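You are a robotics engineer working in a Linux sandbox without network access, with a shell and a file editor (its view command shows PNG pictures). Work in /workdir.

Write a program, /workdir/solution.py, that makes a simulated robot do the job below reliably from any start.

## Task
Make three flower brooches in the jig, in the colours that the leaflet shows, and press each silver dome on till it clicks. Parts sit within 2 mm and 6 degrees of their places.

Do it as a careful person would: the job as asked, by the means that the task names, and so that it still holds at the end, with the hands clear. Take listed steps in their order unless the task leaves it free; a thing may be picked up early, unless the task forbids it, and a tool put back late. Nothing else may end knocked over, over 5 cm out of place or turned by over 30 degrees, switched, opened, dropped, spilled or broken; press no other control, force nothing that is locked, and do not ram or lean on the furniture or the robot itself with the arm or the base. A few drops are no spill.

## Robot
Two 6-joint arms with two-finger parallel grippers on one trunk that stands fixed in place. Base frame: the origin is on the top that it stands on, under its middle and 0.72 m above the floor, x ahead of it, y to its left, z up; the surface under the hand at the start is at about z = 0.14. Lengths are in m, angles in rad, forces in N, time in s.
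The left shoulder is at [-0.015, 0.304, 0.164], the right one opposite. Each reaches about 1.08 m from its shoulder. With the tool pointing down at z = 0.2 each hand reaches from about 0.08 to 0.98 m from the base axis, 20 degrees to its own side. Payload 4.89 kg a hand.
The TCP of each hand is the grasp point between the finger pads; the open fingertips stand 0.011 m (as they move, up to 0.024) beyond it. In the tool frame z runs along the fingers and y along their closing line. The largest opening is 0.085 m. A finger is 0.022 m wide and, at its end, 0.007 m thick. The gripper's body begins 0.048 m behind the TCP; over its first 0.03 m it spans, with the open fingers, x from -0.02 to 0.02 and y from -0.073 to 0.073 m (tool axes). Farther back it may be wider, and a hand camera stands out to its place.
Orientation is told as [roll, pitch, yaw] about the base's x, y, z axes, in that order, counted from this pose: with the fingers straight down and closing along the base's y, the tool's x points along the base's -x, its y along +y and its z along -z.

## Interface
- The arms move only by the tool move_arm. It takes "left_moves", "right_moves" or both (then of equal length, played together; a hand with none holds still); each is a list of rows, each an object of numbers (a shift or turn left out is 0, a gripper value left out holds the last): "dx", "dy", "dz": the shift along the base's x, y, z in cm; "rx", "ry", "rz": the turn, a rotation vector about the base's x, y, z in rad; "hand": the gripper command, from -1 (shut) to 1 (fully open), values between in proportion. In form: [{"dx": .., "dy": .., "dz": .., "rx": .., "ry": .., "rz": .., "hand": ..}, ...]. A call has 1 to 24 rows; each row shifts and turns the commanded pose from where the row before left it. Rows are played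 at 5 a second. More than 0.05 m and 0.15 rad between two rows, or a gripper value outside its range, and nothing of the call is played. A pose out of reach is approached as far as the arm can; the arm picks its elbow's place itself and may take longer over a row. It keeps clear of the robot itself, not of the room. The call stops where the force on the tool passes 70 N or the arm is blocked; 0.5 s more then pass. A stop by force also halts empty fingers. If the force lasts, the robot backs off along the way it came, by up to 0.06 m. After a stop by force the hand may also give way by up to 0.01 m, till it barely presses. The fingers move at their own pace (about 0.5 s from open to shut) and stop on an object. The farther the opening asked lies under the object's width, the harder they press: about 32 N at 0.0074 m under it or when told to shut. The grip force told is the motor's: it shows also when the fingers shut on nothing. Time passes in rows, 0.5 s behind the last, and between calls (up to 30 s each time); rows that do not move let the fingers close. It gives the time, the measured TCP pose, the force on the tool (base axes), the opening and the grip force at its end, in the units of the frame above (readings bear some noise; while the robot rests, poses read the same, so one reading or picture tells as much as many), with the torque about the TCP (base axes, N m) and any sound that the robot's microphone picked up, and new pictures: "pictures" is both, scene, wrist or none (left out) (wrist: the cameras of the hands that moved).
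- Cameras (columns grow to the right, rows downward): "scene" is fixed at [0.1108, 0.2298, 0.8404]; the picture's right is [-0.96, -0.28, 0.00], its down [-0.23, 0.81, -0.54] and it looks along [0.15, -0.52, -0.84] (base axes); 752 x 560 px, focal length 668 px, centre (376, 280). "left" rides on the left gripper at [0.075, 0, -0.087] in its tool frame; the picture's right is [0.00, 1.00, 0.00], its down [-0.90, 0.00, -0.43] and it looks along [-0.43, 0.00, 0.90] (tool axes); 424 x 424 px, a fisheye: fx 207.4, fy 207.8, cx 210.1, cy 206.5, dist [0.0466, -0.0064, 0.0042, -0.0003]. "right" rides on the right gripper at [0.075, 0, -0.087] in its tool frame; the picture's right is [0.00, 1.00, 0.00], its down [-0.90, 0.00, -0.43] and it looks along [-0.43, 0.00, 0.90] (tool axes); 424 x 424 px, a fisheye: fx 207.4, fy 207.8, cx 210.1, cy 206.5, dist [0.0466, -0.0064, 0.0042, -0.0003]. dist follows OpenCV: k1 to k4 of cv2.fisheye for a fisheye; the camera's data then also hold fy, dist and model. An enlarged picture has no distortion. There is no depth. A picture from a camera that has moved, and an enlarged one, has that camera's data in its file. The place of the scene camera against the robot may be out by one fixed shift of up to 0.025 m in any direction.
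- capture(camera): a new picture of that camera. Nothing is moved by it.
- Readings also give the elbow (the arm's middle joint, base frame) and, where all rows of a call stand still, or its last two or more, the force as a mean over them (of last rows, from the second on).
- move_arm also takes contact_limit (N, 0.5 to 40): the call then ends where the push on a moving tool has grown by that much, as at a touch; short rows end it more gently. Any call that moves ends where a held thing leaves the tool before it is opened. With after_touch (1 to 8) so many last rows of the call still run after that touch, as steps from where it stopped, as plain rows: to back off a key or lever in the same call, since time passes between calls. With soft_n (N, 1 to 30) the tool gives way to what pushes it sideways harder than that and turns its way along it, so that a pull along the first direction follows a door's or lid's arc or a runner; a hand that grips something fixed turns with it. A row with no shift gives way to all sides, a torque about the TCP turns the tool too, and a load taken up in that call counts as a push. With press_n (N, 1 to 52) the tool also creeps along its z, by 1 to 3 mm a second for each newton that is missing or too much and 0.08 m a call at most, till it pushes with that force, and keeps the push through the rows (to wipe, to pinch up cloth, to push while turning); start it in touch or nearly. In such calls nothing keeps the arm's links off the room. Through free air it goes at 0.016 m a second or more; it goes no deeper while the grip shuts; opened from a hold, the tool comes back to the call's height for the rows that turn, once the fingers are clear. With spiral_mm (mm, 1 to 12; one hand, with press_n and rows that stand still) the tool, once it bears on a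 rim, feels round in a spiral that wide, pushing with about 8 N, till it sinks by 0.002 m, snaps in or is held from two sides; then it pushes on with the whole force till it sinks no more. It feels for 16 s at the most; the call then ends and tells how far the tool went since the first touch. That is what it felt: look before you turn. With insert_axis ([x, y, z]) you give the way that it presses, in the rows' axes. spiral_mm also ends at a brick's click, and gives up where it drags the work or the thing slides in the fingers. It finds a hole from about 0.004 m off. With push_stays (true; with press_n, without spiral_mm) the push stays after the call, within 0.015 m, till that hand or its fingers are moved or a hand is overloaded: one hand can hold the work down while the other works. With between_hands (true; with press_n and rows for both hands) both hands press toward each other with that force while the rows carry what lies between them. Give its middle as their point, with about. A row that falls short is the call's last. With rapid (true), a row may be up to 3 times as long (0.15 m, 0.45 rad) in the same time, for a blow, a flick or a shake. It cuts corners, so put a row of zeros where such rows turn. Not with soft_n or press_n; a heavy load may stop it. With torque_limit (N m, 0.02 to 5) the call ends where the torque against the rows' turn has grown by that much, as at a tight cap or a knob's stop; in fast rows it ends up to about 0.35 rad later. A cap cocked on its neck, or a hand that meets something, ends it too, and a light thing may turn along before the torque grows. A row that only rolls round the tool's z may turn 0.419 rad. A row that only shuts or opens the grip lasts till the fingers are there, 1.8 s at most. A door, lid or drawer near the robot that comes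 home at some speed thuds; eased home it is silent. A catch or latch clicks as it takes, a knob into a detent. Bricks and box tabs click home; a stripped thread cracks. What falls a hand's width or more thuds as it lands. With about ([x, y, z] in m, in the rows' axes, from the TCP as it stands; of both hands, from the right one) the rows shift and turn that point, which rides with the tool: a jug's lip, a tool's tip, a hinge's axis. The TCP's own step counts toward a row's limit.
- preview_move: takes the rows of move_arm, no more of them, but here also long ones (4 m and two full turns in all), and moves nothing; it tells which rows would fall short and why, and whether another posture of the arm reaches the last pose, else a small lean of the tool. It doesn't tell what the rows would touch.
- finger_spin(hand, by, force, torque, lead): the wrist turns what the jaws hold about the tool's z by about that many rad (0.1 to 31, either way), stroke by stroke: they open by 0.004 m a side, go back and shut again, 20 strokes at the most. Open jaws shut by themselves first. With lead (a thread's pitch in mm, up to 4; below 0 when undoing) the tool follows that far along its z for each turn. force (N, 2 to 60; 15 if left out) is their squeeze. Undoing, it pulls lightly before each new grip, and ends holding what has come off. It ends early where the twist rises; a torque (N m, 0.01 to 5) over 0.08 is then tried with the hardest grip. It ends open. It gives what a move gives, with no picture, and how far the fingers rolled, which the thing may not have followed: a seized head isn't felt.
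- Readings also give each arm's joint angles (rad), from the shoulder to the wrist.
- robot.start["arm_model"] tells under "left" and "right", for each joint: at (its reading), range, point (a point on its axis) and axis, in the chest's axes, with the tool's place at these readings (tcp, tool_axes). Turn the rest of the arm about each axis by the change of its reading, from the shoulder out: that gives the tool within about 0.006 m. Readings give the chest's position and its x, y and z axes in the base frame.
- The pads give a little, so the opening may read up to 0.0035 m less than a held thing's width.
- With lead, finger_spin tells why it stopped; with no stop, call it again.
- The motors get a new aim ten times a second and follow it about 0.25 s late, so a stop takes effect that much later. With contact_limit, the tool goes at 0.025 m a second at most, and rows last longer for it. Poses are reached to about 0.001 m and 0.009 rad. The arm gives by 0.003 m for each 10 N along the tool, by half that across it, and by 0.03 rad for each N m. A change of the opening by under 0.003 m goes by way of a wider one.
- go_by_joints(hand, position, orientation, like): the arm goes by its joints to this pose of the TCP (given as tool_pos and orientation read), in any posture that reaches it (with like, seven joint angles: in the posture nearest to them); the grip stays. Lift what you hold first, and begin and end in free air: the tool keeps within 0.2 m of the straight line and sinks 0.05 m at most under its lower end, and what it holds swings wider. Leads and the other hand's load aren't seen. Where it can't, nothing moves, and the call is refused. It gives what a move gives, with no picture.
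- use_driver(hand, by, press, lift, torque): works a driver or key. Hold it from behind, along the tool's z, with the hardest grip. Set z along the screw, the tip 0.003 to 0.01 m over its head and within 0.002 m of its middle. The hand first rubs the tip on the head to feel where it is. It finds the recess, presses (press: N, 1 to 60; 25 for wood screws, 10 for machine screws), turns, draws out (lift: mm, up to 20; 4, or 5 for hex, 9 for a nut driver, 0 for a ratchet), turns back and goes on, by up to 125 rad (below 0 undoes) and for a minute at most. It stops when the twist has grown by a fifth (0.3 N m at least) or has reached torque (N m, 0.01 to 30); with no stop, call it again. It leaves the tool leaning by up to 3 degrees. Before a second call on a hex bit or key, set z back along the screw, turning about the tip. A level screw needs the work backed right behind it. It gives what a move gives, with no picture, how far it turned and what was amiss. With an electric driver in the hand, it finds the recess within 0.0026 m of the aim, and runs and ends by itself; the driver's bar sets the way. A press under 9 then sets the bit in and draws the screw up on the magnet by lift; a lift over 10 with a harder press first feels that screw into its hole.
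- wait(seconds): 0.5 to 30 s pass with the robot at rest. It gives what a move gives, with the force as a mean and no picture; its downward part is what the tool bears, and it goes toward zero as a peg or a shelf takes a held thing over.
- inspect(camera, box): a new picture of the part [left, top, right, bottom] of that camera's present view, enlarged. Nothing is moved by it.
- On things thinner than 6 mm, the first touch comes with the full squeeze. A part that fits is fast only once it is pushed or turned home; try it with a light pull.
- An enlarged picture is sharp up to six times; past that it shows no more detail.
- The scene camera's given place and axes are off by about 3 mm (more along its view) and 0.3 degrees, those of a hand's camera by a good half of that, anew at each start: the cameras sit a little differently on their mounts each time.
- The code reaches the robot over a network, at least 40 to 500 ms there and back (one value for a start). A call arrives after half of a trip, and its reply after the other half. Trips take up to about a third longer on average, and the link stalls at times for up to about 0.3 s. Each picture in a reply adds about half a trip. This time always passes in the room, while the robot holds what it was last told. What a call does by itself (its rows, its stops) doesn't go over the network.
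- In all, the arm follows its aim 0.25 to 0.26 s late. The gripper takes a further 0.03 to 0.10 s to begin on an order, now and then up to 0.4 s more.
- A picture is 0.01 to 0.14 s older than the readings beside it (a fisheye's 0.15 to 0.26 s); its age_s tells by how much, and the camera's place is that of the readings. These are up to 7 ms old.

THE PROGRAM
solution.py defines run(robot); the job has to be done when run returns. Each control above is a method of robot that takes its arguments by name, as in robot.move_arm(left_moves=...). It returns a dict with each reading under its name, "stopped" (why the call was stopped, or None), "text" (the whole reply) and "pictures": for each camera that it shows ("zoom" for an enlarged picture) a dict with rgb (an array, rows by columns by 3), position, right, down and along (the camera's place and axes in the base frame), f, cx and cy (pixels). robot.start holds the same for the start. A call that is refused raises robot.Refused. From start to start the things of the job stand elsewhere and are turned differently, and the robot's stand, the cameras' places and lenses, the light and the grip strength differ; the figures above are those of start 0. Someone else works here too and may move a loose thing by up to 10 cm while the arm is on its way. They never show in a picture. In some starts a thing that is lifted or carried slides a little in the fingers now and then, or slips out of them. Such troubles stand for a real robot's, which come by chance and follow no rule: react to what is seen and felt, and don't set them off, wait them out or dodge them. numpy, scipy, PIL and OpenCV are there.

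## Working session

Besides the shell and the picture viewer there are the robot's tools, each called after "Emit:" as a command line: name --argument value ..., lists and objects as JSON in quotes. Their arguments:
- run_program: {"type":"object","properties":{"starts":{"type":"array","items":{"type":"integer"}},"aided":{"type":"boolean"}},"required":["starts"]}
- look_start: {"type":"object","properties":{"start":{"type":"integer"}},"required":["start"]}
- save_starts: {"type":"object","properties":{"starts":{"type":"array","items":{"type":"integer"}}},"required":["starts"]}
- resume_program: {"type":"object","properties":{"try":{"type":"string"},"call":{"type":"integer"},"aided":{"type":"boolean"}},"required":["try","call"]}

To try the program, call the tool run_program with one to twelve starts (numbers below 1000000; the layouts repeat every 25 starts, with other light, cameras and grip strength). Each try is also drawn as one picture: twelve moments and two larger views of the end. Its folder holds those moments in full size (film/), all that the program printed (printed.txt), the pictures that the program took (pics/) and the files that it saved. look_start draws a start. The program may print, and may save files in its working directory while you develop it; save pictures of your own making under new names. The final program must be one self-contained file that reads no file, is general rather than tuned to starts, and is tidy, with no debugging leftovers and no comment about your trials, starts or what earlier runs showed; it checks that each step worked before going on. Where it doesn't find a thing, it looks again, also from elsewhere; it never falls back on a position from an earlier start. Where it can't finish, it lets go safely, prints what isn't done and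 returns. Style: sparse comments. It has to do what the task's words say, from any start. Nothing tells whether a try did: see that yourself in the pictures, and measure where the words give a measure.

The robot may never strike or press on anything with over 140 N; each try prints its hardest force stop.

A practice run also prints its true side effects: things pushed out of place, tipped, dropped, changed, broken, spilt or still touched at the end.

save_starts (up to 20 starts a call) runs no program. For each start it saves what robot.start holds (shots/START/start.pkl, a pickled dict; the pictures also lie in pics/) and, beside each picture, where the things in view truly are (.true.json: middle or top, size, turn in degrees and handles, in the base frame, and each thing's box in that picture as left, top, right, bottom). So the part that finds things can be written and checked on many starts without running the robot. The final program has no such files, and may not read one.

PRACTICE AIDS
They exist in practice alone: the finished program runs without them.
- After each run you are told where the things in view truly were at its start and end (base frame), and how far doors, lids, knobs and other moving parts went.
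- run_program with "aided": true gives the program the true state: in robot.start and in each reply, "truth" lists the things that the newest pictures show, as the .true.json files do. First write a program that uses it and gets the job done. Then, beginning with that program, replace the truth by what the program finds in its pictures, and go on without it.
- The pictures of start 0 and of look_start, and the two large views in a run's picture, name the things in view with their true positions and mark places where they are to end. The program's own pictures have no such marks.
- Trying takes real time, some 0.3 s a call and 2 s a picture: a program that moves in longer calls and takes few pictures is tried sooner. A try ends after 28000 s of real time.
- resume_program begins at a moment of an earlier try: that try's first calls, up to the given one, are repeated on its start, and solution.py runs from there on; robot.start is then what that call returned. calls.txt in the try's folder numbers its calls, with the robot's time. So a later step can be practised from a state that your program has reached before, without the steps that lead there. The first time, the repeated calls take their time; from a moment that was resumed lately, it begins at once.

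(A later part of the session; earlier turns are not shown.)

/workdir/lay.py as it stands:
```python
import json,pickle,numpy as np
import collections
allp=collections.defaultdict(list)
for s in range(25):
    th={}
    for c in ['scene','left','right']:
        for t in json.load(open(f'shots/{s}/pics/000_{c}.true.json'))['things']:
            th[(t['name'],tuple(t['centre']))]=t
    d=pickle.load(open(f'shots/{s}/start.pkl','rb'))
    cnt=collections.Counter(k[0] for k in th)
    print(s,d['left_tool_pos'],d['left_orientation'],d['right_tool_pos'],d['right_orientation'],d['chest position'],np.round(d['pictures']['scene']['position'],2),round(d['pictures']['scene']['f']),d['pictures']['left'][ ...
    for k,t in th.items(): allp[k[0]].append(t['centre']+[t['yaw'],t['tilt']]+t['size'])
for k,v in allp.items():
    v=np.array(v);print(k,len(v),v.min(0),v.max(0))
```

```bash
cd /workdir; sed -i "s/t\['yaw'\],t\['tilt'\]/t.get('yaw',0),t.get('tilt',0)/" lay.py; python3 lay.py; cat shots/4/pics/000_scene.true.json | python3 -c "
import json,sys
for t in json.load(sys.stdin)['things']: print(t)"
```

```text
0 [0.4747, -0.0084, 0.2539] [0.0, 0.0, -0.002] [0.3131, -0.7862, 0.2763] [0.0, 0.0, 0.0] [0.0001, 0.0, 0.1641] [0.11 0.23 0.84] 668 207.4 fisheye (424, 424, 3) [3, 3, 3, 3]
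1 [0.4743, -0.0225, 0.2952] [0.0, 0.0, -0.002] [0.3859, -0.5114, 0.2841] [-0.002, 0.0, 0.0] [-0.0001, -0.0, 0.164] [0.1  0.06 0.97] 663 207.4 fisheye (424, 424, 3) [3, 3, 3, 3]
2 [0.47, -0.0679, 0.2731] [0.0, 0.0, 0.0] [0.2895, -0.7663, 0.3274] [0.0, 0.0, 0.0] [0.0, 0.0, 0.164] [-0.09  0.17  0.78] 769 207.4 fisheye (424, 424, 3) [3, 3, 3, 3]
3 [0.466, -0.0897, 0.2694] [0.0, 0.0, 0.0] [0.2989, -0.7725, 0.2816] [0.002, 0.002, 0.0] [0.0001, -0.0, 0.164] [-0.39  0.44  0.82] 769 207.4 fisheye (424, 424, 3) [3, 3, 3, 3]
4 [0.5583, -0.0578, 0.3065] [0.0, 0.0, 0.0] [0.3492, -0.9039, 0.3092] [0.0, 0.0, 0.0] [-0.0, 0.0, 0.1641] [-0.12 -0.05  0.82] 376 207.4 fisheye (424, 424, 3) [3, 3, 3, 3]
{'name': 'brooch back', 'centre': [0.229, -0.43, 0.016], 'size': [0.024, 0.024, 0.031], 'yaw': -154.0, 'tilt': 0, 'foot_top_z': [0.0, 0.031]}
{'name': 'large flower button', 'centre': [0.176, -0.503, 0.004], 'size': [0.048, 0.05, 0.008], 'yaw': -8.0, 'tilt': 0, 'foot_top_z': [0.0, 0.008]}
{'name': 'small flower button', 'centre': [0.125, -0.581, 0.004], 'size': [0.033, 0.035, 0.008], 'yaw': -47.0, 'tilt': 0, 'foot_top_z': [0.0, 0.008]}
{'name': 'brooch back', 'centre': [0.482, -0.277, 0.016], 'size': [0.024, 0.024, 0.031], 'yaw': 137.0, 'tilt': 0, 'foot_top_z': [0.0, 0.031], 'box': [221, 203, 232, 215]}
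{'name': 'large flower button', 'centre': [0.049, -0.236, 0.004], 'size': [0.048, 0.05, 0.008], 'yaw': 59.0, 'tilt': 0, 'foot_top_z': [0.0, 0.008], 'box': [343, 309, 366, 330]}
{'name': 'small flower button', 'centre': [0.455, -0.353, 0.004], 'size': [0.033, 0.035, 0.008], 'yaw': -76.0, 'tilt': 0, 'foot_top_z': [0.0, 0.008], 'box': [248, 189, 262, 201]}
{'name': 'brooch back', 'centre': [0.245, -0.205, 0.016], 'size': [0.024, 0.024, 0.031], 'yaw': -146.0, 'tilt': 0, 'foot_top_z': [0.0, 0.031], 'box': [273, 277, 284, 287]}
{'name': 'large flower button', 'centre': [0.179, -0.275, 0.004], 'size': [0.048, 0.05, 0.008], 'yaw': -155.0, 'tilt': 0, 'foot_top_z': [0.0, 0.008], 'box': [309, 265, 330, 285]}
{'name': 'small flower button', 'centre': [0.451, -0.573, 0.004], 'size': [0.033, 0.035, 0.008], 'yaw': -72.0, 'tilt': 0, 'foot_top_z': [0.0, 0.008]}
{'name': 'centre dome', 'centre': [0.227, -0.158, 0.006], 'size': [0.018, 0.018, 0.013], 'yaw': -177.0, 'tilt': 0, 'foot_top_z': [0.0, 0.013], 'box': [266, 298, 275, 306]}
{'name': 'centre dome', 'centre': [0.42, -0.412, 0.006], 'size': [0.018, 0.018, 0.013], 'yaw': -145.0, 'tilt': 0, 'foot_top_z': [0.0, 0.013], 'box': [276, 182, 284, 189]}
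{'name': 'centre dome', 'centre': [0.413, -0.146, 0.006], 'size': [0.018, 0.018, 0.013], 'yaw': -54.0, 'tilt': 0, 'foot_top_z': [0.0, 0.013], 'box': [204, 259, 213, 267]}
{'name': 'press spindle', 'centre': [0.425, 0.095, 0.044], 'size': [0.047, 0.047, 0.076], 'yaw': -180.0, 'tilt': 0, 'foot_top_z': [0.006, 0.082], 'box': [90, 322, 120, 345]}
{'name': 'hand vacuum', 'centre': [0.63, -0.969, 0.216], 'size': [0.381, 0.104, 0.154], 'yaw': -86.0, 'tilt': 1, 'foot_top_z': [0.136, 0.296], 'handles': [[0.639, -1.092, 0.278]]}
{'name': 'top chest drawer', 'centre': [0.473, -0.97, 0.014], 'handles': [[0.314, -0.826, 0.031], [0.314, -1.114, 0.031]], 'moves': 'slides', 'axis': [-1.0, 0.0, 0.0], 'now': 0.0, 'shut_open': [0.0, 0.313], 'box': [363, 0, 475, 144]}
{'name': 'thumb nut', 'centre': [0.41, 0.0, 0.008], 'size': [0.03, 0.03, 0.015], 'yaw': -180.0, 'tilt': 0, 'foot_top_z': [0.0, 0.015], 'box': [154, 304, 169, 318]}Traceback (most recent call last):
  File "/workdir/lay.py", line 12, in <module>
    for k,t in th.items(): allp[k[0]].append(t['centre']+[t.get('yaw',0),t.get('tilt',0)]+t['size'])
                                                                                          ~^^^^^^^^
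KeyError: 'size'
```

```bash
cd /workdir; sed -i "s/t\['size'\]/t.get('size',[0,0,0])/" lay.py; cat >> lay.py <<'E'
import cv2
im=np.full((1000,1400,3),255,np.uint8)
col={'brooch back':(0,0,0),'large flower button':(0,0,255),'small flower button':(0,160,0),'centre dome':(255,0,0)}
P=lambda x,y:(int(500-y*1000),int(800-x*1000))
for x in np.arange(-.1,.8,.1): cv2.line(im,P(x,.5),P(x,-.9),(220,220,220)); cv2.putText(im,'%.1f'%x,P(x,.5),0,.5,(0,0,0))
for y in np.arange(-.9,.5,.1): cv2.line(im,P(-.1,y),P(.8,y),(220,220,220)); cv2.putText(im,'%.1f'%y,P(-.12,y),0,.5,(0,0,0))
for k,v in allp.items():
    for p in v: cv2.circle(im,P(p[0],p[1]),int(min(p[5],.05)*500),col.get(k,(180,180,180)),1)
cv2.circle(im,P(.06,-.42),75,(0,0,0),2)
cv2.imwrite('v/lay.png',im)
E
python3 lay.py
```

```text
0 [0.4747, -0.0084, 0.2539] [0.0, 0.0, -0.002] [0.3131, -0.7862, 0.2763] [0.0, 0.0, 0.0] [0.0001, 0.0, 0.1641] [0.11 0.23 0.84] 668 207.4 fisheye (424, 424, 3) [3, 3, 3, 3]
1 [0.4743, -0.0225, 0.2952] [0.0, 0.0, -0.002] [0.3859, -0.5114, 0.2841] [-0.002, 0.0, 0.0] [-0.0001, -0.0, 0.164] [0.1  0.06 0.97] 663 207.4 fisheye (424, 424, 3) [3, 3, 3, 3]
2 [0.47, -0.0679, 0.2731] [0.0, 0.0, 0.0] [0.2895, -0.7663, 0.3274] [0.0, 0.0, 0.0] [0.0, 0.0, 0.164] [-0.09  0.17  0.78] 769 207.4 fisheye (424, 424, 3) [3, 3, 3, 3]
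3 [0.466, -0.0897, 0.2694] [0.0, 0.0, 0.0] [0.2989, -0.7725, 0.2816] [0.002, 0.002, 0.0] [0.0001, -0.0, 0.164] [-0.39  0.44  0.82] 769 207.4 fisheye (424, 424, 3) [3, 3, 3, 3]
4 [0.5583, -0.0578, 0.3065] [0.0, 0.0, 0.0] [0.3492, -0.9039, 0.3092] [0.0, 0.0, 0.0] [-0.0, 0.0, 0.1641] [-0.12 -0.05  0.82] 376 207.4 fisheye (424, 424, 3) [3, 3, 3, 3]
5 [0.5604, 0.0234, 0.3362] [0.0, 0.0, 0.0] [0.5377, -0.4473, 0.3328] [0.0, 0.0, 0.0] [-0.0, 0.0001, 0.164] [-0.24  0.35  0.59] 755 207.4 fisheye (424, 424, 3) [3, 3, 3, 3]
6 [0.4724, -0.0462, 0.3009] [0.0, 0.0, 0.0] [0.3083, -0.7809, 0.2656] [0.0, 0.0, 0.0] [0.0001, -0.0, 0.164] [-0.25  0.21  0.72] 735 207.4 fisheye (424, 424, 3) [3, 3, 3, 3]
7 [0.3883, -0.0063, 0.3437] [0.0, 0.0, 0.0] [0.4365, -0.6342, 0.2925] [0.0, -0.002, 0.0] [0.0, 0.0001, 0.1641] [ 0.05 -0.11  1.01] 604 207.4 fisheye (424, 424, 3) [3, 3, 3, 3]
8 [0.3839, -0.0593, 0.2986] [0.0, 0.0, 0.0] [0.2833, -0.7619, 0.3208] [0.0, 0.0, 0.0] [-0.0, 0.0001, 0.164] [0.01 0.27 0.9 ] 678 207.4 fisheye (424, 424, 3) [3, 3, 3, 3]
9 [0.4745, -0.0187, 0.2483] [0.0, 0.0, 0.0] [0.38, -0.5289, 0.2656] [0.0, 0.0, 0.0] [0.0002, -0.0001, 0.1639] [ 0.05 -0.08  0.95] 670 207.4 fisheye (424, 424, 3) [3, 3, 3, 3]
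10 [0.4684, -0.0775, 0.2455] [0.0, 0.0, 0.0] [0.4208, -0.575, 0.2651] [0.0, 0.0, 0.0] [-0.0, 0.0, 0.164] [ 0.09 -0.28  1.06] 769 207.4 fisheye (424, 424, 3) [3, 3, 3, 3]
11 [0.4734, -0.0364, 0.2592] [0.0, 0.0, 0.0] [0.2078, -0.9173, 0.2391] [0.0, 0.0, 0.0] [0.0001, -0.0, 0.1641] [-0.09 -0.03  0.82] 312 207.4 fisheye (424, 424, 3) [3, 3, 3, 3]
12 [0.5609, -0.0063, 0.3158] [0.0, 0.0, 0.0] [0.2817, -0.7613, 0.319] [0.0, 0.0, 0.0] [-0.0001, 0.0002, 0.1639] [-0.09  0.18  0.9 ] 769 207.4 fisheye (424, 424, 3) [3, 3, 3, 3]
13 [0.385, -0.0514, 0.333] [0.0, 0.0, 0.0] [0.3105, -0.7832, 0.3095] [0.0, 0.0, 0.0] [0.0001, -0.0001, 0.1641] [0.1  0.28 0.83] 643 207.4 fisheye (424, 424, 3) [3, 3, 3, 3]
14 [0.3866, -0.0376, 0.3269] [0.0, 0.0, 0.0] [0.381, -0.4988, 0.2748] [-0.002, -0.002, 0.0] [-0.0001, 0.0001, 0.164] [-0.    0.12  1.24] 769 207.4 fisheye (424, 424, 3) [3, 3, 3, 3]
15 [0.4696, -0.0683, 0.2593] [0.0, 0.0, 0.0] [0.3741, -0.4728, 0.2414] [0.0, 0.0, -0.002] [-0.0001, -0.0001, 0.1641] [ 0.11 -0.2   0.98] 769 207.4 fisheye (424, 424, 3) [3, 3, 3, 3]
16 [0.4739, -0.0269, 0.2716] [0.0, 0.0, -0.002] [0.2991, -0.7733, 0.3069] [0.0, 0.0, 0.0] [0.0001, 0.0001, 0.1639] [0.14 0.29 0.79] 710 207.4 fisheye (424, 424, 3) [3, 3, 3, 3]
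17 [0.4748, -0.0011, 0.291] [0.0, 0.0, 0.0] [0.2075, -0.9183, 0.2907] [0.0, 0.0, 0.0] [-0.0001, 0.0, 0.164] [-0.04  0.45  1.12] 769 207.4 fisheye (424, 424, 3) [3, 3, 3, 3]
18 [0.4733, -0.0367, 0.2692] [0.0, 0.0, 0.0] [0.3105, -0.7725, 0.2466] [0.0, 0.0, 0.0] [-0.0, -0.0001, 0.1641] [0.14 0.47 0.37] 734 207.4 fisheye (424, 424, 3) [3, 3, 3, 3]
19 [0.467, -0.0846, 0.2982] [0.0, 0.0, 0.0] [0.4134, -0.4288, 0.3247] [0.0, 0.0, 0.0] [-0.0, 0.0001, 0.1641] [ 0.13 -0.    0.94] 659 207.4 fisheye (424, 424, 3) [3, 3, 3, 3]
20 [0.3839, -0.0579, 0.347] [0.0, 0.0, 0.0] [0.4798, -0.5494, 0.2843] [0.0, -0.002, -0.002] [0.0, 0.0001, 0.164] [-0.17  0.23  0.72] 683 207.4 fisheye (424, 424, 3) [3, 3, 3, 3]
21 [0.3867, -0.0383, 0.323] [0.0, 0.0, 0.0] [0.2864, -0.764, 0.2577] [0.0, 0.0, 0.0] [0.0, 0.0001, 0.164] [-0.    0.13  0.77] 698 207.4 fisheye (424, 424, 3) [3, 3, 3, 3]
22 [0.4718, -0.0515, 0.2469] [0.0, 0.0, -0.002] [0.207, -0.9188, 0.3278] [0.0, 0.0, 0.0] [-0.0001, -0.0002, 0.1639] [-0.11 -0.05  0.82] 389 207.4 fisheye (424, 424, 3) [3, 3, 3, 3]
23 [0.3856, -0.0458, 0.3017] [0.0, 0.0, 0.0] [0.3147, -0.7874, 0.3349] [0.0, 0.0, 0.0] [-0.0, -0.0001, 0.1642] [-0.19  0.09  0.87] 769 207.4 fisheye (424, 424, 3) [3, 3, 3, 3]
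24 [0.472, -0.0515, 0.2789] [0.0, 0.0, 0.0] [0.2814, -0.7607, 0.2953] [0.0, 0.0, 0.0] [0.0001, -0.0, 0.1641] [-0.15  0.37  0.46] 754 207.4 fisheye (424, 424, 3) [3, 3, 3, 3]
brooch back 75 [ 5.40e-02 -5.65e-01  1.60e-02 -1.64e+02  0.00e+00  2.40e-02  2.40e-02
  3.10e-02] [ 4.84e-01 -2.00e-03  1.60e-02  1.79e+02  0.00e+00  2.40e-02  2.40e-02
  3.10e-02]
large flower button 75 [ 4.90e-02 -5.03e-01  4.00e-03 -1.80e+02  0.00e+00  4.80e-02  5.00e-02
  8.00e-03] [5.67e-01 8.10e-02 4.00e-03 1.68e+02 0.00e+00 4.80e-02 5.00e-02 8.00e-03]
small flower button 75 [ 1.18e-01 -6.34e-01  4.00e-03 -1.79e+02  0.00e+00  3.30e-02  3.50e-02
  8.00e-03] [ 4.8e-01 -5.0e-02  4.0e-03  1.8e+02  0.0e+00  3.3e-02  3.5e-02  8.0e-03]
centre dome 75 [ 9.70e-02 -6.14e-01  6.00e-03 -1.77e+02  0.00e+00  1.80e-02  1.80e-02
  1.30e-02] [4.85e-01 7.50e-02 6.00e-03 1.72e+02 0.00e+00 1.80e-02 1.80e-02 1.30e-02]
thumb nut 44 [ 3.35e-01  0.00e+00  8.00e-03 -1.80e+02  0.00e+00  3.00e-02  3.00e-02
  1.50e-02] [4.1e-01 1.5e-01 8.0e-03 1.8e+02 0.0e+00 3.0e-02 3.0e-02 1.5e-02]
press spindle 22 [ 4.25e-01  9.50e-02  4.40e-02 -1.80e+02  0.00e+00  4.70e-02  4.70e-02
  7.60e-02] [4.25e-01 2.45e-01 4.40e-02 1.80e+02 0.00e+00 4.70e-02 4.70e-02 7.60e-02]
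spindle block 8 [ 4.25e-01  9.50e-02  2.00e-02 -9.00e+01  0.00e+00  6.00e-02  6.00e-02
  4.00e-02] [ 4.25e-01  1.95e-01  2.00e-02 -9.00e+01  0.00e+00  6.00e-02  6.00e-02
  4.00e-02]
brooch leaflet 11 [  0.614  -0.313   0.133 -92.      0.      0.42    0.193   0.265] [  0.629  -0.131   0.133 -89.      0.      0.42    0.193   0.265]
hand vacuum 3 [  0.63   -0.969   0.216 -86.      1.      0.381   0.104   0.154] [  0.63   -0.819   0.216 -86.      1.      0.381   0.104   0.154]
top chest drawer 7 [ 0.473 -0.97   0.014  0.     0.     0.     0.     0.   ] [ 0.473 -0.82   0.014  0.     0.     0.     0.     0.   ]
brooch jig 4 [ 3.27e-01 -2.55e-01  8.00e-03 -9.00e+01  0.00e+00  2.20e-01  6.60e-02
  1.60e-02] [ 3.27e-01 -2.05e-01  8.00e-03 -9.00e+01  0.00e+00  2.20e-01  6.60e-02
  1.60e-02]
die ring 1 [ 2.55e-01  1.05e-01  1.10e-02 -9.00e+01  0.00e+00  3.80e-02  3.80e-02
  2.20e-02] [ 2.55e-01  1.05e-01  1.10e-02 -9.00e+01  0.00e+00  3.80e-02  3.80e-02
  2.20e-02]
```

View /workdir/v/lay.png

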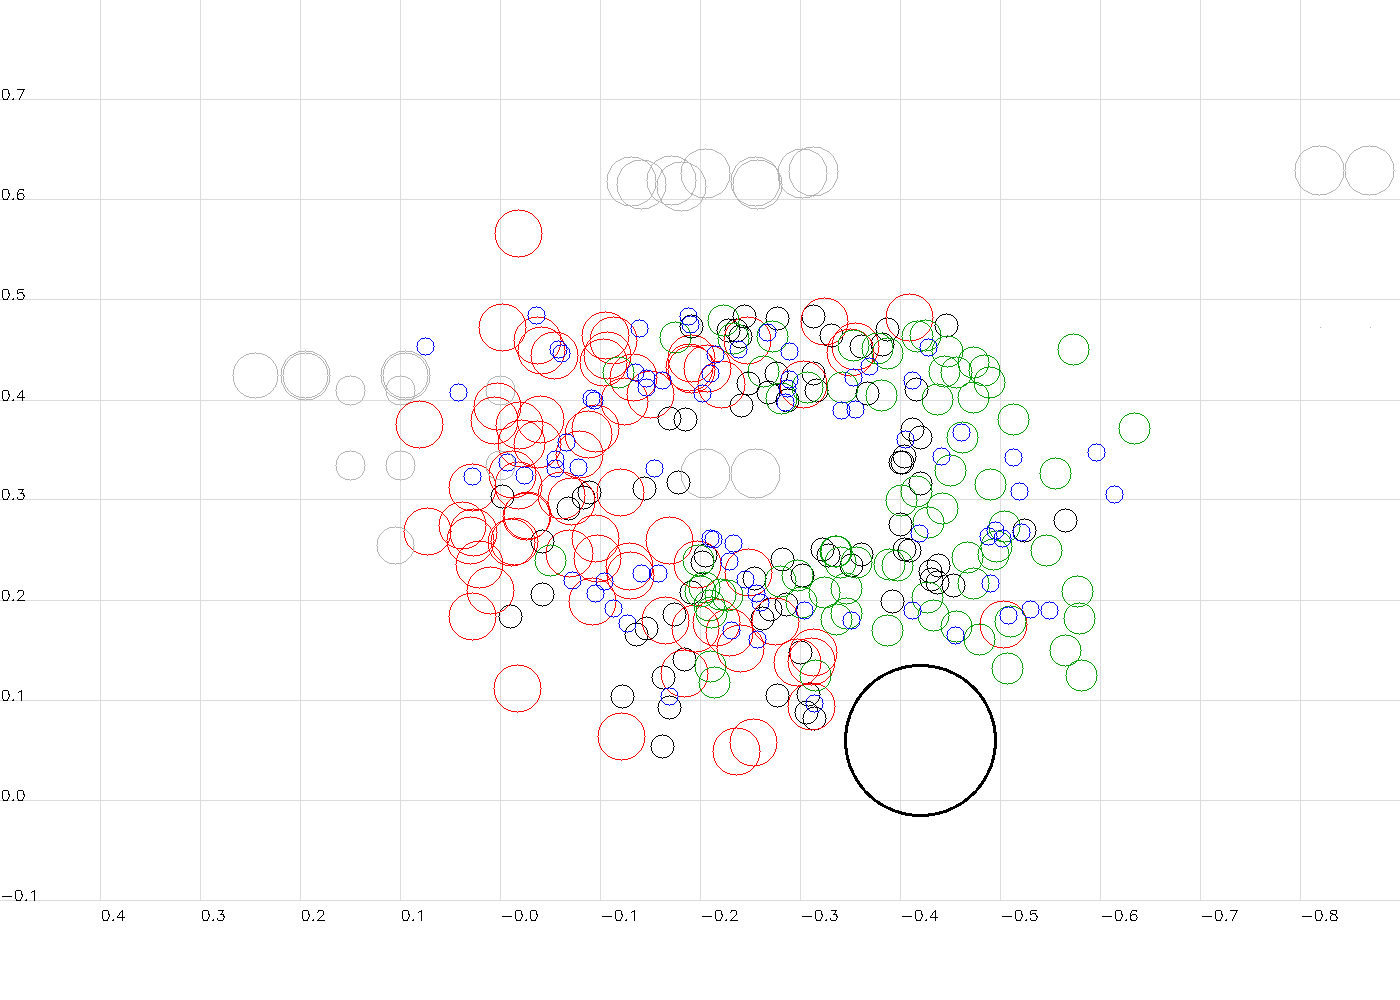

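```bash
cd /workdir; cat > base.py <<'E'
import math, pickle, os
import numpy as np, cv2
from scipy.spatial.transform import Rotation as Rot
R0=np.diag([-1.,1,-1])
def rot(yaw=0,pitch=0,roll=0): return Rot.from_euler('xyz',[roll,pitch,yaw]).as_matrix()@R0
class X:
    def __init__(s,robot):
        s.r=robot; s.last=robot.start; s.n=0
        s.cmd={h:s.pose(h) for h in('left','right')}
    def pose(s,h):
        return np.array(s.last[h+'_tool_pos']),Rot.from_euler('xyz',s.last[h+'_orientation']).as_matrix()@R0
    def rows(s,h,p,R,step=.04,astep=.13,frm=None):
        p0,Rc=frm or s.cmd[h]
        d=np.array(p)-p0; rv=Rot.from_matrix(R@Rc.T).as_rotvec()
        n=max(1,math.ceil(np.linalg.norm(d)/step),math.ceil(np.linalg.norm(rv)/astep))
        return [dict(dx=d[0]*100/n,dy=d[1]*100/n,dz=d[2]*100/n,rx=rv[0]/n,ry=rv[1]/n,rz=rv[2]/n) for _ in range(n)]
    def go(s,h,p,R=None,hand=None,step=.04,**kw):
        R=s.cmd[h][1] if R is None else R
        rows=s.rows(h,p,R,step)
        if hand is not None: rows[0]['hand']=hand
        for i in range(0,len(rows),24):
            s.last=s.r.move_arm(**{h+'_moves':rows[i:i+24]},**kw)
            if s.last['stopped']: print('STOP',s.last['text']); s.cmd[h]=s.pose(h); return s.last
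        s.cmd[h]=(np.array(p,float),R)
        print(h,np.round(p,4),'err mm',np.round((s.pose(h)[0]-p)*1000,1),s.last[h+'_orientation'],s.last[h+'_ft_force'],s.last[h+'_grip_width'],s.last['t'])
        return s.last
    def save(s,name,rep):
        pickle.dump({k:v for k,v in rep.items()},open(f'{s.n:03d}_{name}.pkl','wb')); s.n+=1
        return rep
def project(pic,P):
    d=np.array(P,float)-pic['position']
    x,y,z=d@pic['right'],d@pic['down'],d@pic['along']
    if pic.get('model')=='fisheye':
        r=np.hypot(x,y)+1e-12; t=np.arctan2(r,z); k=pic['dist']
        td=t*(1+k[0]*t**2+k[1]*t**4+k[2]*t**6+k[3]*t**8)
        return np.stack([pic['cx']+pic['f']*td*x/r,pic['cy']+pic['fy']*td*y/r],-1)
    return np.stack([pic['cx']+pic['f']*x/z,pic['cy']+pic['f']*y/z],-1)
E
cat base.py > solution.py; cat >> solution.py <<'E'
def run(robot):
    x=X(robot)
    print(robot.start.get('truth'))
    h='left'
    def zoom(name,P,half):
        pic=x.pic
        u,v=project(pic,P)
        r=robot.inspect(camera=h,box=[int(u-half),int(v-half),int(u+half),int(v+half)])
        x.save(name,r); print(name,r['text'],{k:(v.shape if k=='rgb' else v) for k,v in r['pictures']['zoom'].items()})
    def cap(name):
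        r=robot.capture(camera=h); x.pic=r['pictures'][h]; x.save(name,r); print(r['text']); print(r.get('truth'))
    x.go(h,[.38,-.25,.25],rot())
    cap('over')
    zoom('overz',[.33,-.25,0],150)
    x.go(h,[.42,-.25,.2],rot(0,-.7))
    cap('leaf')
    zoom('leafz',[.6,-.25,.13],150)
    zoom('leafz2',[.57,-.38,.06],50)
    zoom('leafz3',[.57,-.25,.06],50)
    zoom('leafz3',[.65,-.35,.18],60)
    x.go(h,[.33,-.255,.06],rot())
    cap('jig')
    zoom('jigz',[.33,-.255,.016],130)
    zoom('jigz',[.33,-.255,.016],35)
    for name,P in [('large',[.305,-.061,.004]),('dome',[.4,-.094,.006]),('small',[.48,-.223,.004]),('back',[.407,-.367,.016])]:
        x.go(h,[P[0]-(.02 if name=='small' else 0),P[1],.06],rot())
        cap(name)
        zoom(name+'z',P,45)
    x.go(h,[.4,-.1,.2],rot())
    r=robot.preview_move(right_moves=x.rows('right',[.165,-.455,.01],rot(),step=.1)); print(r)
    r=robot.preview_move(left_moves=x.rows('left',[.165,-.455,.01],rot(),step=.1)); print(r)
    r=robot.preview_move(right_moves=x.rows('right',[.125,-.581,.01],rot(),step=.1)); print(r)
E
```

```text
(no output)
```

Emit:
run_program --starts '[0]' --aided true

```text
start 0: the program crashed; ended at 3 s after 3 calls; force stops 0; side effects: none; picture: runs/003_start0/film.png
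truly, at the start (base frame, m): brooch back middle [0.251, -0.404, 0.016], turned -13.0 degrees; large flower button middle [0.275, 0.038, 0.004], turned 17.0 degrees; small flower button middle [0.429, -0.444, 0.004], turned 180.0 degrees; brooch back middle [0.199, -0.392, 0.016], turned -103.0 degrees; large flower button middle [0.152, -0.24, 0.004], turned -30.0 degrees; small flower button middle [0.48, -0.223, 0.004], turned -108.0 degrees; brooch back middle [0.407, -0.367, 0.016], turned 84.0 degrees; large flower button middle [0.305, -0.061, 0.004], turned -118.0 degrees; small flower button middle [0.225, -0.297, 0.004], turned 33.0 degrees; centre dome middle [0.192, -0.113, 0.006], turned 20.0 degrees; centre dome middle [0.4, -0.094, 0.006], turned -44.0 degrees; centre dome middle [0.309, -0.519, 0.006], turned -148.0 degrees; thumb nut middle [0.41, 0.1, 0.008], turned 180.0 degrees; press spindle middle [0.425, 0.195, 0.044], turned 180.0 degrees; thumb nut middle [0.335, 0.1, 0.008], turned 180.0 degrees; spindle block middle [0.425, 0.195, 0.02], turned -90.0 degrees
truly, at the end (base frame, m): brooch back middle [0.251, -0.404, 0.016], turned -13.0 degrees; large flower button middle [0.275, 0.038, 0.004], turned 17.0 degrees; small flower button middle [0.429, -0.444, 0.004], turned 180.0 degrees; brooch back middle [0.199, -0.392, 0.016], turned -103.0 degrees; large flower button middle [0.152, -0.24, 0.004], turned -30.0 degrees; small flower button middle [0.48, -0.223, 0.004], turned -108.0 degrees; brooch back middle [0.407, -0.367, 0.016], turned 84.0 degrees; large flower button middle [0.305, -0.061, 0.004], turned -118.0 degrees; small flower button middle [0.225, -0.297, 0.004], turned 33.0 degrees; centre dome middle [0.192,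 -0.113, 0.006], turned 20.0 degrees; centre dome middle [0.4, -0.094, 0.006], turned -44.0 degrees; centre dome middle [0.309, -0.519, 0.006], turned -148.0 degrees; brooch jig middle [0.327, -0.255, 0.008], turned -90.0 degrees; brooch leaflet middle [0.628, -0.274, 0.133], turned -90.0 degrees; top chest drawer middle [0.473, -0.87, 0.014], slid to 0.0 (shut 0.0, open 0.313); hand vacuum middle [0.63, -0.869, 0.216], turned -86.0 degrees
truly, parts that move: top chest drawer slides from 0 (shut) to 313 (open) mm: 0 at the start, 0 to 0 on the way, 0 at the end
 'size': [0.048, 0.05, 0.008], 'yaw': -30.0, 'tilt': 0, 'foot_top_z': [0.0, 0.008]}, {'name': 'small flower button', 'centre': [0.48, -0.223, 0.004], 'size': [0.033, 0.035, 0.008], 'yaw': -108.0, 'tilt': 0, 'foot_top_z': [0.0, 0.008]}, {'name': 'brooch back', 'centre': [0.407, -0.367, 0.016], 'size': [0.024, 0.024, 0.031], 'yaw': 84.0, 'tilt': 0, 'foot_top_z': [0.0, 0.031]}, {'name': 'large flower button', 'centre': [0.305, -0.061, 0.004], 'size': [0.048, 0.05, 0.008], 'yaw': -118.0, 'tilt': 0, 'foot_top_z': [0.0, 0.008]}, {'name': 'small flower button', 'centre': [0.225, -0.297, 0.004], 'size': [0.033, 0.035, 0.008], 'yaw': 33.0, 'tilt': 0, 'foot_top_z': [0.0, 0.008]}, {'name': 'centre dome', 'centre': [0.192, -0.113, 0.006], 'size': [0.018, 0.018, 0.013], 'yaw': 20.0, 'tilt': 0, 'foot_top_z': [0.0, 0.013]}, {'name': 'centre dome', 'centre': [0.4, -0.094, 0.006], 'size': [0.018, 0.018, 0.013], 'yaw': -44.0, 'tilt': 0, 'foot_top_z': [0.0, 0.013]}, {'name': 'centre dome', 'centre': [0.309, -0.519, 0.006], 'size': [0.018, 0.018, 0.013], 'yaw': -148.0, 'tilt': 0, 'foot_top_z': [0.0, 0.013]}, {'name': 'brooch jig', 'centre': [0.327, -0.255, 0.008], 'size': [0.22, 0.066, 0.016], 'yaw': -90.0, 'tilt': 0, 'foot_top_z':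 [0.0, 0.016]}, {'name': 'brooch leaflet', 'centre': [0.628, -0.274, 0.133], 'size': [0.42, 0.193, 0.265], 'yaw': -90.0, 'tilt': 0, 'foot_top_z': [0.0, 0.265]}, {'name': 'top chest drawer', 'centre': [0.473, -0.87, 0.014], 'handles': [[0.314, -0.726, 0.031], [0.314, -1.014, 0.031]], 'moves': 'slides', 'axis': [-1.0, 0.0, 0.0], 'now': 0.0, 'shut_open': [0.0, 0.313]}, {'name': 'hand vacuum', 'centre': [0.63, -0.869, 0.216], 'size': [0.381, 0.104, 0.154], 'yaw': -86.0, 'tilt': 1, 'foot_top_z': [0.136, 0.296], 'handles': [[0.638, -0.992, 0.278]]}]
Traceback (most recent call last):
  File "solution.py", line 51, in run
    zoom('overz',[.33,-.25,0],150)
    ~~~~^^^^^^^^^^^^^^^^^^^^^^^^^^
  File "solution.py", line 45, in zoom
    r=robot.inspect(camera=h,box=[int(u-half),int(v-half),int(u+half),int(v+half)])
Refused: -21 is not a number from 0 to 424
```

```bash
cd /workdir; python3 - <<'E'
s=open('solution.py').read()
s=s.replace("        u,v=project(pic,P)\n","        u,v=np.clip(project(pic,P),half,424-half)\n")
s=s.replace("; print(r.get('truth'))","").replace("    print(robot.start.get('truth'))\n","")
open('solution.py','w').write(s)
E
```

```text
(no output)
```

Emit:
run_program --starts '[0]' --aided true

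```text
start 0: the program ran to its end; ended at 23 s after 29 calls; force stops 0; side effects: none; picture: runs/004_start0/film.png
truly, at the start (base frame, m): brooch back middle [0.251, -0.404, 0.016], turned -13.0 degrees; large flower button middle [0.275, 0.038, 0.004], turned 17.0 degrees; small flower button middle [0.429, -0.444, 0.004], turned 180.0 degrees; brooch back middle [0.199, -0.392, 0.016], turned -103.0 degrees; large flower button middle [0.152, -0.24, 0.004], turned -30.0 degrees; small flower button middle [0.48, -0.223, 0.004], turned -108.0 degrees; brooch back middle [0.407, -0.367, 0.016], turned 84.0 degrees; large flower button middle [0.305, -0.061, 0.004], turned -118.0 degrees; small flower button middle [0.225, -0.297, 0.004], turned 33.0 degrees; centre dome middle [0.192, -0.113, 0.006], turned 20.0 degrees; centre dome middle [0.4, -0.094, 0.006], turned -44.0 degrees; centre dome middle [0.309, -0.519, 0.006], turned -148.0 degrees; thumb nut middle [0.41, 0.1, 0.008], turned 180.0 degrees; press spindle middle [0.425, 0.195, 0.044], turned 180.0 degrees; thumb nut middle [0.335, 0.1, 0.008], turned 180.0 degrees; spindle block middle [0.425, 0.195, 0.02], turned -90.0 degrees
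truly, at the end (base frame, m): brooch back middle [0.251, -0.404, 0.016], turned -13.0 degrees; large flower button middle [0.275, 0.038, 0.004], turned 17.0 degrees; small flower button middle [0.429, -0.444, 0.004], turned 180.0 degrees; brooch back middle [0.199, -0.392, 0.016], turned -103.0 degrees; large flower button middle [0.152, -0.24, 0.004], turned -30.0 degrees; small flower button middle [0.48, -0.223, 0.004], turned -108.0 degrees; brooch back middle [0.407, -0.367, 0.016], turned 84.0 degrees; large flower button middle [0.305, -0.061, 0.004], turned -118.0 degrees; small flower button middle [0.225, -0.297, 0.004], turned 33.0 degrees; centre dome middle [0.192, -0.113, 0.006], turned 20.0 degrees; centre dome middle [0.4, -0.094, 0.006], turned -44.0 degrees; centre dome middle [0.309, -0.519, 0.006], turned -148.0 degrees; brooch jig middle [0.327, -0.255, 0.008], turned -90.0 degrees; thumb nut middle [0.41, 0.1, 0.008], turned 180.0 degrees; thumb nut middle [0.335, 0.1, 0.008], turned 180.0 degrees; brooch leaflet middle [0.628, -0.274, 0.133], turned -90.0 degrees
truly, parts that move: top chest drawer slides from 0 (shut) to 313 (open) mm: 0 at the start, 0 to 0 on the way, 0 at the end
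y; short by 0.069 m and 0.0 rad; no clear posture reaches the last pose from here; it does with the tool turned by [0.0, 0.262, 0.0] rad about the base axes)", 'truth': [{'name': 'brooch back', 'centre': [0.251, -0.404, 0.016], 'size': [0.024, 0.024, 0.031], 'yaw': -13.0, 'tilt': 0, 'foot_top_z': [0.0, 0.031]}, {'name': 'large flower button', 'centre': [0.275, 0.038, 0.004], 'size': [0.048, 0.05, 0.008], 'yaw': 17.0, 'tilt': 0, 'foot_top_z': [0.0, 0.008]}, {'name': 'small flower button', 'centre': [0.429, -0.444, 0.004], 'size': [0.033, 0.035, 0.008], 'yaw': 180.0, 'tilt': 0, 'foot_top_z': [0.0, 0.008]}, {'name': 'brooch back', 'centre': [0.199, -0.392, 0.016], 'size': [0.024, 0.024, 0.031], 'yaw': -103.0, 'tilt': 0, 'foot_top_z': [0.0, 0.031]}, {'name': 'large flower button', 'centre': [0.152, -0.24, 0.004], 'size': [0.048, 0.05, 0.008], 'yaw': -30.0, 'tilt': 0, 'foot_top_z': [0.0, 0.008]}, {'name': 'small flower button', 'centre': [0.48, -0.223, 0.004], 'size': [0.033, 0.035, 0.008], 'yaw': -108.0, 'tilt': 0, 'foot_top_z': [0.0, 0.008]}, {'name': 'brooch back', 'centre': [0.407, -0.367, 0.016], 'size': [0.024, 0.024, 0.031], 'yaw': 84.0, 'tilt': 0, 'foot_top_z': [0.0, 0.031]}, {'name': 'large flower button', 'centre': [0.305, -0.061, 0.004], 'size': [0.048, 0.05, 0.008], 'yaw': -118.0, 'tilt': 0, 'foot_top_z': [0.0, 0.008]}, {'name': 'small flower button', 'centre': [0.225, -0.297, 0.004], 'size': [0.033, 0.035, 0.008], 'yaw': 33.0, 'tilt': 0, 'foot_top_z': [0.0, 0.008]}, {'name': 'centre dome', 'centre': [0.192, -0.113, 0.006], 'size': [0.018, 0.018, 0.013], 'yaw': 20.0, 'tilt': 0, 'foot_top_z': [0.0, 0.013]}, {'name': 'centre dome', 'centre': [0.4, -0.094, 0.006], 'size': [0.018, 0.018, 0.013], 'yaw': -44.0, 'tilt': 0, 'foot_top_z': [0.0, 0.013]}, {'name': 'centre dome',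 'centre': [0.309, -0.519, 0.006], 'size': [0.018, 0.018, 0.013], 'yaw': -148.0, 'tilt': 0, 'foot_top_z': [0.0, 0.013]}, {'name': 'brooch jig', 'centre': [0.327, -0.255, 0.008], 'size': [0.22, 0.066, 0.016], 'yaw': -90.0, 'tilt': 0, 'foot_top_z': [0.0, 0.016]}, {'name': 'thumb nut', 'centre': [0.41, 0.1, 0.008], 'size': [0.03, 0.03, 0.015], 'yaw': 180.0, 'tilt': 0, 'foot_top_z': [0.0, 0.015]}, {'name': 'thumb nut', 'centre': [0.335, 0.1, 0.008], 'size': [0.03, 0.03, 0.015], 'yaw': 180.0, 'tilt': 0, 'foot_top_z': [0.0, 0.015]}, {'name': 'brooch leaflet', 'centre': [0.628, -0.274, 0.133], 'size': [0.42, 0.193, 0.265], 'yaw': -90.0, 'tilt': 0, 'foot_top_z': [0.0, 0.265]}], 'pictures': {}}
```

```bash
cd /workdir/runs/004_start0; ls . pics film; cut -c1-700 printed.txt | head -70; cat calls.txt | cut -c1-200 | head -8
```

```text
.:
000_over.pkl
001_overz.pkl
002_leaf.pkl
003_leafz.pkl
004_leafz2.pkl
005_leafz3.pkl
006_leafz3.pkl
007_jig.pkl
008_jigz.pkl
009_jigz.pkl
010_large.pkl
011_largez.pkl
012_dome.pkl
013_domez.pkl
014_small.pkl
015_smallz.pkl
016_back.pkl
017_backz.pkl
calls.txt
film
film.png
pics
printed.txt
solution.py

film:
00_0s.png
01_0s.png
02_5s.png
03_5s.png
04_12s.png
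05_12s.png
06_17s.png
07_17s.png
08_22s.png
09_22s.png
10_23s.png
11_23s.png

pics:
000_left.json
000_left.png
000_right.json
000_right.png
000_scene.json
000_scene.png
002_left.json
002_left.png
003_zoom.json
003_zoom.png
005_left.json
005_left.png
007_zoom.json
007_zoom.png
008_zoom.json
008_zoom.png
009_zoom.json
009_zoom.png
010_zoom.json
010_zoom.png
012_left.json
012_left.png
013_zoom.json
013_zoom.png
014_zoom.json
014_zoom.png
017_left.json
017_left.png
018_zoom.json
018_zoom.png
020_left.json
020_left.png
021_zoom.json
021_zoom.png
023_left.json
023_left.png
024_zoom.json
024_zoom.png
027_left.json
027_left.png
028_zoom.json
028_zoom.png
left [ 0.38 -0.25  0.25] err mm [ 0.5 -0.9  2.2] [0.003, -0.002, 0.0] [0.2, 0.2, -0.4] 0.0852 2.1
taken
overz 0.48 times; it has an f, cx and cy of its own {'position': array([ 0.3053, -0.2502,  0.3389]), 'right': array([ 1.7e-03,  1.0e+00, -1.0e-04]), 'down': array([ 0.9023, -0.0016,  0.431 ]), 'along': array([ 4.310e-01, -8.000e-04, -9.023e-01]), 'f': 98.9, 'cx': 211.8, 'cy': 211.8, 'age_s': 0.189, 'rgb': (424, 424, 3)}
left [ 0.42 -0.25  0.2 ] err mm [1.3 0.1 0.3] [-0.003, -0.696, 0.002] [0.5, 0.4, 1.0] 0.0852 4.9
taken
leafz 0.88 times; it has an f, cx and cy of its own {'position': array([ 0.3076, -0.2497,  0.2186]), 'right': array([ 1.e-03,  1.e+00, -8.e-04]), 'down': array([4.133e-01, 3.000e-04, 9.106e-01]), 'along': array([ 0.9106, -0.0012, -0.4133]), 'f': 182.2, 'cx': 212.0, 'cy': 160.7, 'age_s': 0.188, 'rgb': (424, 424, 3)}
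leafz2 3.39 times; it has an f, cx and cy of its own {'position': array([ 0.3076, -0.2497,  0.2186]), 'right': array([ 1.e-03,  1.e+00, -8.e-04]), 'down': array([4.134e-01, 3.000e-04, 9.106e-01]), 'along': array([ 0.9106, -0.0012, -0.4134]), 'f': 702.5, 'cx': 540.6, 'cy': 308.3, 'age_s': 0.177, 'rgb': (424, 424, 3)}
leafz3 4.01 times; it has an f, cx and cy of its own {'position': array([ 0.3076, -0.2496,  0.2186]), 'right': array([ 1.e-03,  1.e+00, -9.e-04]), 'down': array([4.134e-01, 4.000e-04, 9.106e-01]), 'along': array([ 0.9106, -0.0012, -0.4134]), 'f': 832.0, 'cx': 212.3, 'cy': 317.3, 'age_s': 0.199, 'rgb': (424, 424, 3)}
leafz3 2.80 times; it has an f, cx and cy of its own {'position': array([ 0.3076, -0.2496,  0.2187]), 'right': array([ 1.e-03,  1.e+00, -9.e-04]), 'down': array([4.134e-01, 4.000e-04, 9.106e-01]), 'along': array([ 0.9106, -0.0012, -0.4134]), 'f': 580.3, 'cx': 423.3, 'cy': -10.0, 'age_s': 0.177, 'rgb': (424, 424, 3)}
left [ 0.33  -0.255  0.06 ] err mm [-0.2  3.2  0.4] [-0.002, -0.005, 0.006] [0.7, 0.5, 1.3] 0.0852 8.9
taken
jigz 1.20 times; it has an f, cx and cy of its own {'position': array([ 0.2549, -0.2517,  0.1476]), 'right': array([-0.0052,  1.    , -0.0017]), 'down': array([0.9007, 0.0053, 0.4344]), 'along': array([ 4.344e-01,  8.000e-04, -9.007e-01]), 'f': 249.9, 'cx': 222.9, 'cy': 183.3, 'age_s': 0.204, 'rgb': (424, 424, 3)}
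jigz 5.90 times; it has an f, cx and cy of its own {'position': array([ 0.2549, -0.2517,  0.1476]), 'right': array([-0.0052,  1.    , -0.0017]), 'down': array([0.9006, 0.0053, 0.4346]), 'along': array([ 4.346e-01,  8.000e-04, -9.006e-01]), 'f': 1224.1, 'cx': 243.1, 'cy': 129.2, 'age_s': 0.192, 'rgb': (424, 424, 3)}
left [ 0.305 -0.061  0.06 ] err mm [-0.7  4.3 -0.7] [-0.003, -0.003, 0.006] [-0.1, -0.3, 0.3] 0.0852 12.0
taken
largez 4.56 times; it has an f, cx and cy of its own {'position': array([ 0.2288, -0.0575,  0.1463]), 'right': array([-0.0049,  1.    , -0.0015]), 'down': array([0.9007, 0.0051, 0.4344]), 'along': array([ 4.344e-01,  7.000e-04, -9.007e-01]), 'f': 944.8, 'cx': 236.6, 'cy': 170.8, 'age_s': 0.202, 'rgb': (424, 424, 3)}
left [ 0.4   -0.094  0.06 ] err mm [-1.3 -0.4  0.4] [0.0, 0.0, 0.005] [1.0, 0.4, 0.4] 0.0852 14.2
taken
domez 4.56 times; it has an f, cx and cy of its own {'position': array([ 0.3229, -0.0943,  0.1474]), 'right': array([-0.005 ,  1.    , -0.0016]), 'down': array([0.9006, 0.0051, 0.4346]), 'along': array([ 4.346e-01,  8.000e-04, -9.006e-01]), 'f': 944.8, 'cx': 212.1, 'cy': 166.2, 'age_s': 0.177, 'rgb': (424, 424, 3)}
left [ 0.46  -0.223  0.06 ] err mm [ 2.   0.1 -0.8] [0.002, -0.001, 0.005] [0.7, 0.0, -0.5] 0.0852 16.5
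taken
smallz 4.49 times; it has an f, cx and cy of its own {'position': array([ 0.3868, -0.2232,  0.1467]), 'right': array([-0.0048,  1.    , -0.0017]), 'down': array([0.9005, 0.0051, 0.4347]), 'along': array([ 4.347e-01,  6.000e-04, -9.006e-01]), 'f': 931.0, 'cx': 212.3, 'cy': 85.6, 'age_s': 0.182, 'rgb': (424, 424, 3)}
left [ 0.407 -0.367  0.06 ] err mm [ 0.9  4.1 -1.5] [0.002, -0.005, 0.005] [0.5, -0.3, 0.4] 0.0852 18.9
taken
backz 4.53 times; it has an f, cx and cy of its own {'position': array([ 0.3321, -0.3629,  0.1455]), 'right': array([-0.0051,  1.    , -0.0016]), 'down': array([0.9007, 0.0053, 0.4343]), 'along': array([ 4.343e-01,  7.000e-04, -9.007e-01]), 'f': 939.7, 'cx': 241.5, 'cy': 142.2, 'age_s': 0.2, 'rgb': (424, 424, 3)}
left [ 0.4 -0.1  0.2] err mm [ 0.8  2.  -2.7] [-0.007, -0.003, 0.005] [0.2, -0.4, -0.1] 0.0852 22.1
{'stopped': None, 'text': "right hand would fall short: row 4, 5 (row 4: the arm would meet the robot's body; short by 0.056 m and 0.0 rad; no clear posture reaches the last pose from here)", 'right hand would fall short': "row 4, 5 (row 4: the arm would meet the robot's body; short by 0.056 m and 0.0 rad; no clear posture reaches the last pose from here)", 'truth': [{'name': 'brooch back', 'centre': [0.251, -0.404, 0.016], 'size': [0.024, 0.024, 0.031], 'yaw': -13.0, 'tilt': 0, 'foot_top_z': [0.0, 0.031]}, {'name': 'large flower button', 'centre': [0.275, 0.038, 0.004], 'size': [0.048, 0.05, 0.008], 'yaw': 17.0, 'tilt': 0, 'foot_top_z': [0.0, 0.008]}, {'name': 'small flower button', 'centre
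{'stopped': None, 'text': 'left hand would fall short: row 3, 4, 5 (row 3: the arm would meet the other arm; short by 0.052 m and 0.0 rad; no clear posture reaches the last pose from here)', 'left hand would fall short': 'row 3, 4, 5 (row 3: the arm would meet the other arm; short by 0.052 m and 0.0 rad; no clear posture reaches the last pose from here)', 'truth': [{'name': 'brooch back', 'centre': [0.251, -0.404, 0.016], 'size': [0.024, 0.024, 0.031], 'yaw': -13.0, 'tilt': 0, 'foot_top_z': [0.0, 0.031]}, {'name': 'large flower button', 'centre': [0.275, 0.038, 0.004], 'size': [0.048, 0.05, 0.008], 'yaw': 17.0, 'tilt': 0, 'foot_top_z': [0.0, 0.008]}, {'name': 'small flower button', 'centre':
{'stopped': None, 'text': "right hand would fall short: row 4 (row 4: the arm would meet the robot's body; short by 0.069 m and 0.0 rad; no clear posture reaches the last pose from here; it does with the tool turned by [0.0, 0.262, 0.0] rad about the base axes)", 'right hand would fall short': "row 4 (row 4: the arm would meet the robot's body; short by 0.069 m and 0.0 rad; no clear posture reaches the last pose from here; it does with the tool turned by [0.0, 0.262, 0.0] rad about the base axes)", 'truth': [{'name': 'brooch back', 'centre': [0.251, -0.404, 0.016], 'size': [0.024, 0.024, 0.031], 'yaw': -13.0, 'tilt': 0, 'foot_top_z': [0.0, 0.031]}, {'name': 'large flower button', 'centre': [
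1 2.1 s move_arm
2 2.3 s capture
3 2.7 s inspect
4 4.9 s move_arm
5 5.2 s capture
6 5.6 s inspect
7 6.0 s inspect
8 6.4 s inspect
```

```bash
cd /workdir; cat > mont.py <<'E'
import sys,cv2,numpy as np
def mont(ims,cols,out,labels=None,size=None):
    ims=[cv2.imread(i) if isinstance(i,str) else i.copy() for i in ims]
    if size: ims=[cv2.resize(i,(size,int(size*i.shape[0]/i.shape[1])),interpolation=cv2.INTER_AREA if size<i.shape[1] else cv2.INTER_CUBIC) for i in ims]
    H=max(i.shape[0] for i in ims);W=max(i.shape[1] for i in ims)
    rows=(len(ims)+cols-1)//cols
    M=np.zeros((rows*H,cols*W,3),np.uint8)
    for k,i in enumerate(ims):
        if i.ndim==2: i=cv2.cvtColor(i,cv2.COLOR_GRAY2BGR)
        if labels: cv2.putText(i,str(labels[k]),(3,14),0,.45,(0,255,255),1)
        M[k//cols*H:k//cols*H+i.shape[0],k%cols*W:k%cols*W+i.shape[1]]=i
    cv2.imwrite(out,M)
if __name__=='__main__':
    f=sys.argv[3:]
    mont(f,int(sys.argv[2]),sys.argv[1],[x.split('/')[-1][:-4] for x in f])
E
p=runs/004_start0/pics; python3 mont.py v/a.png 3 $p/005_left.png $p/00[789]_zoom.png $p/010_zoom.png $p/002_left.png; python3 mont.py v/b.png 4 $p/012_left.png $p/01[348]_zoom.png $p/02[148]_zoom.png $p/027_left.png
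```

```text
(no output)
```

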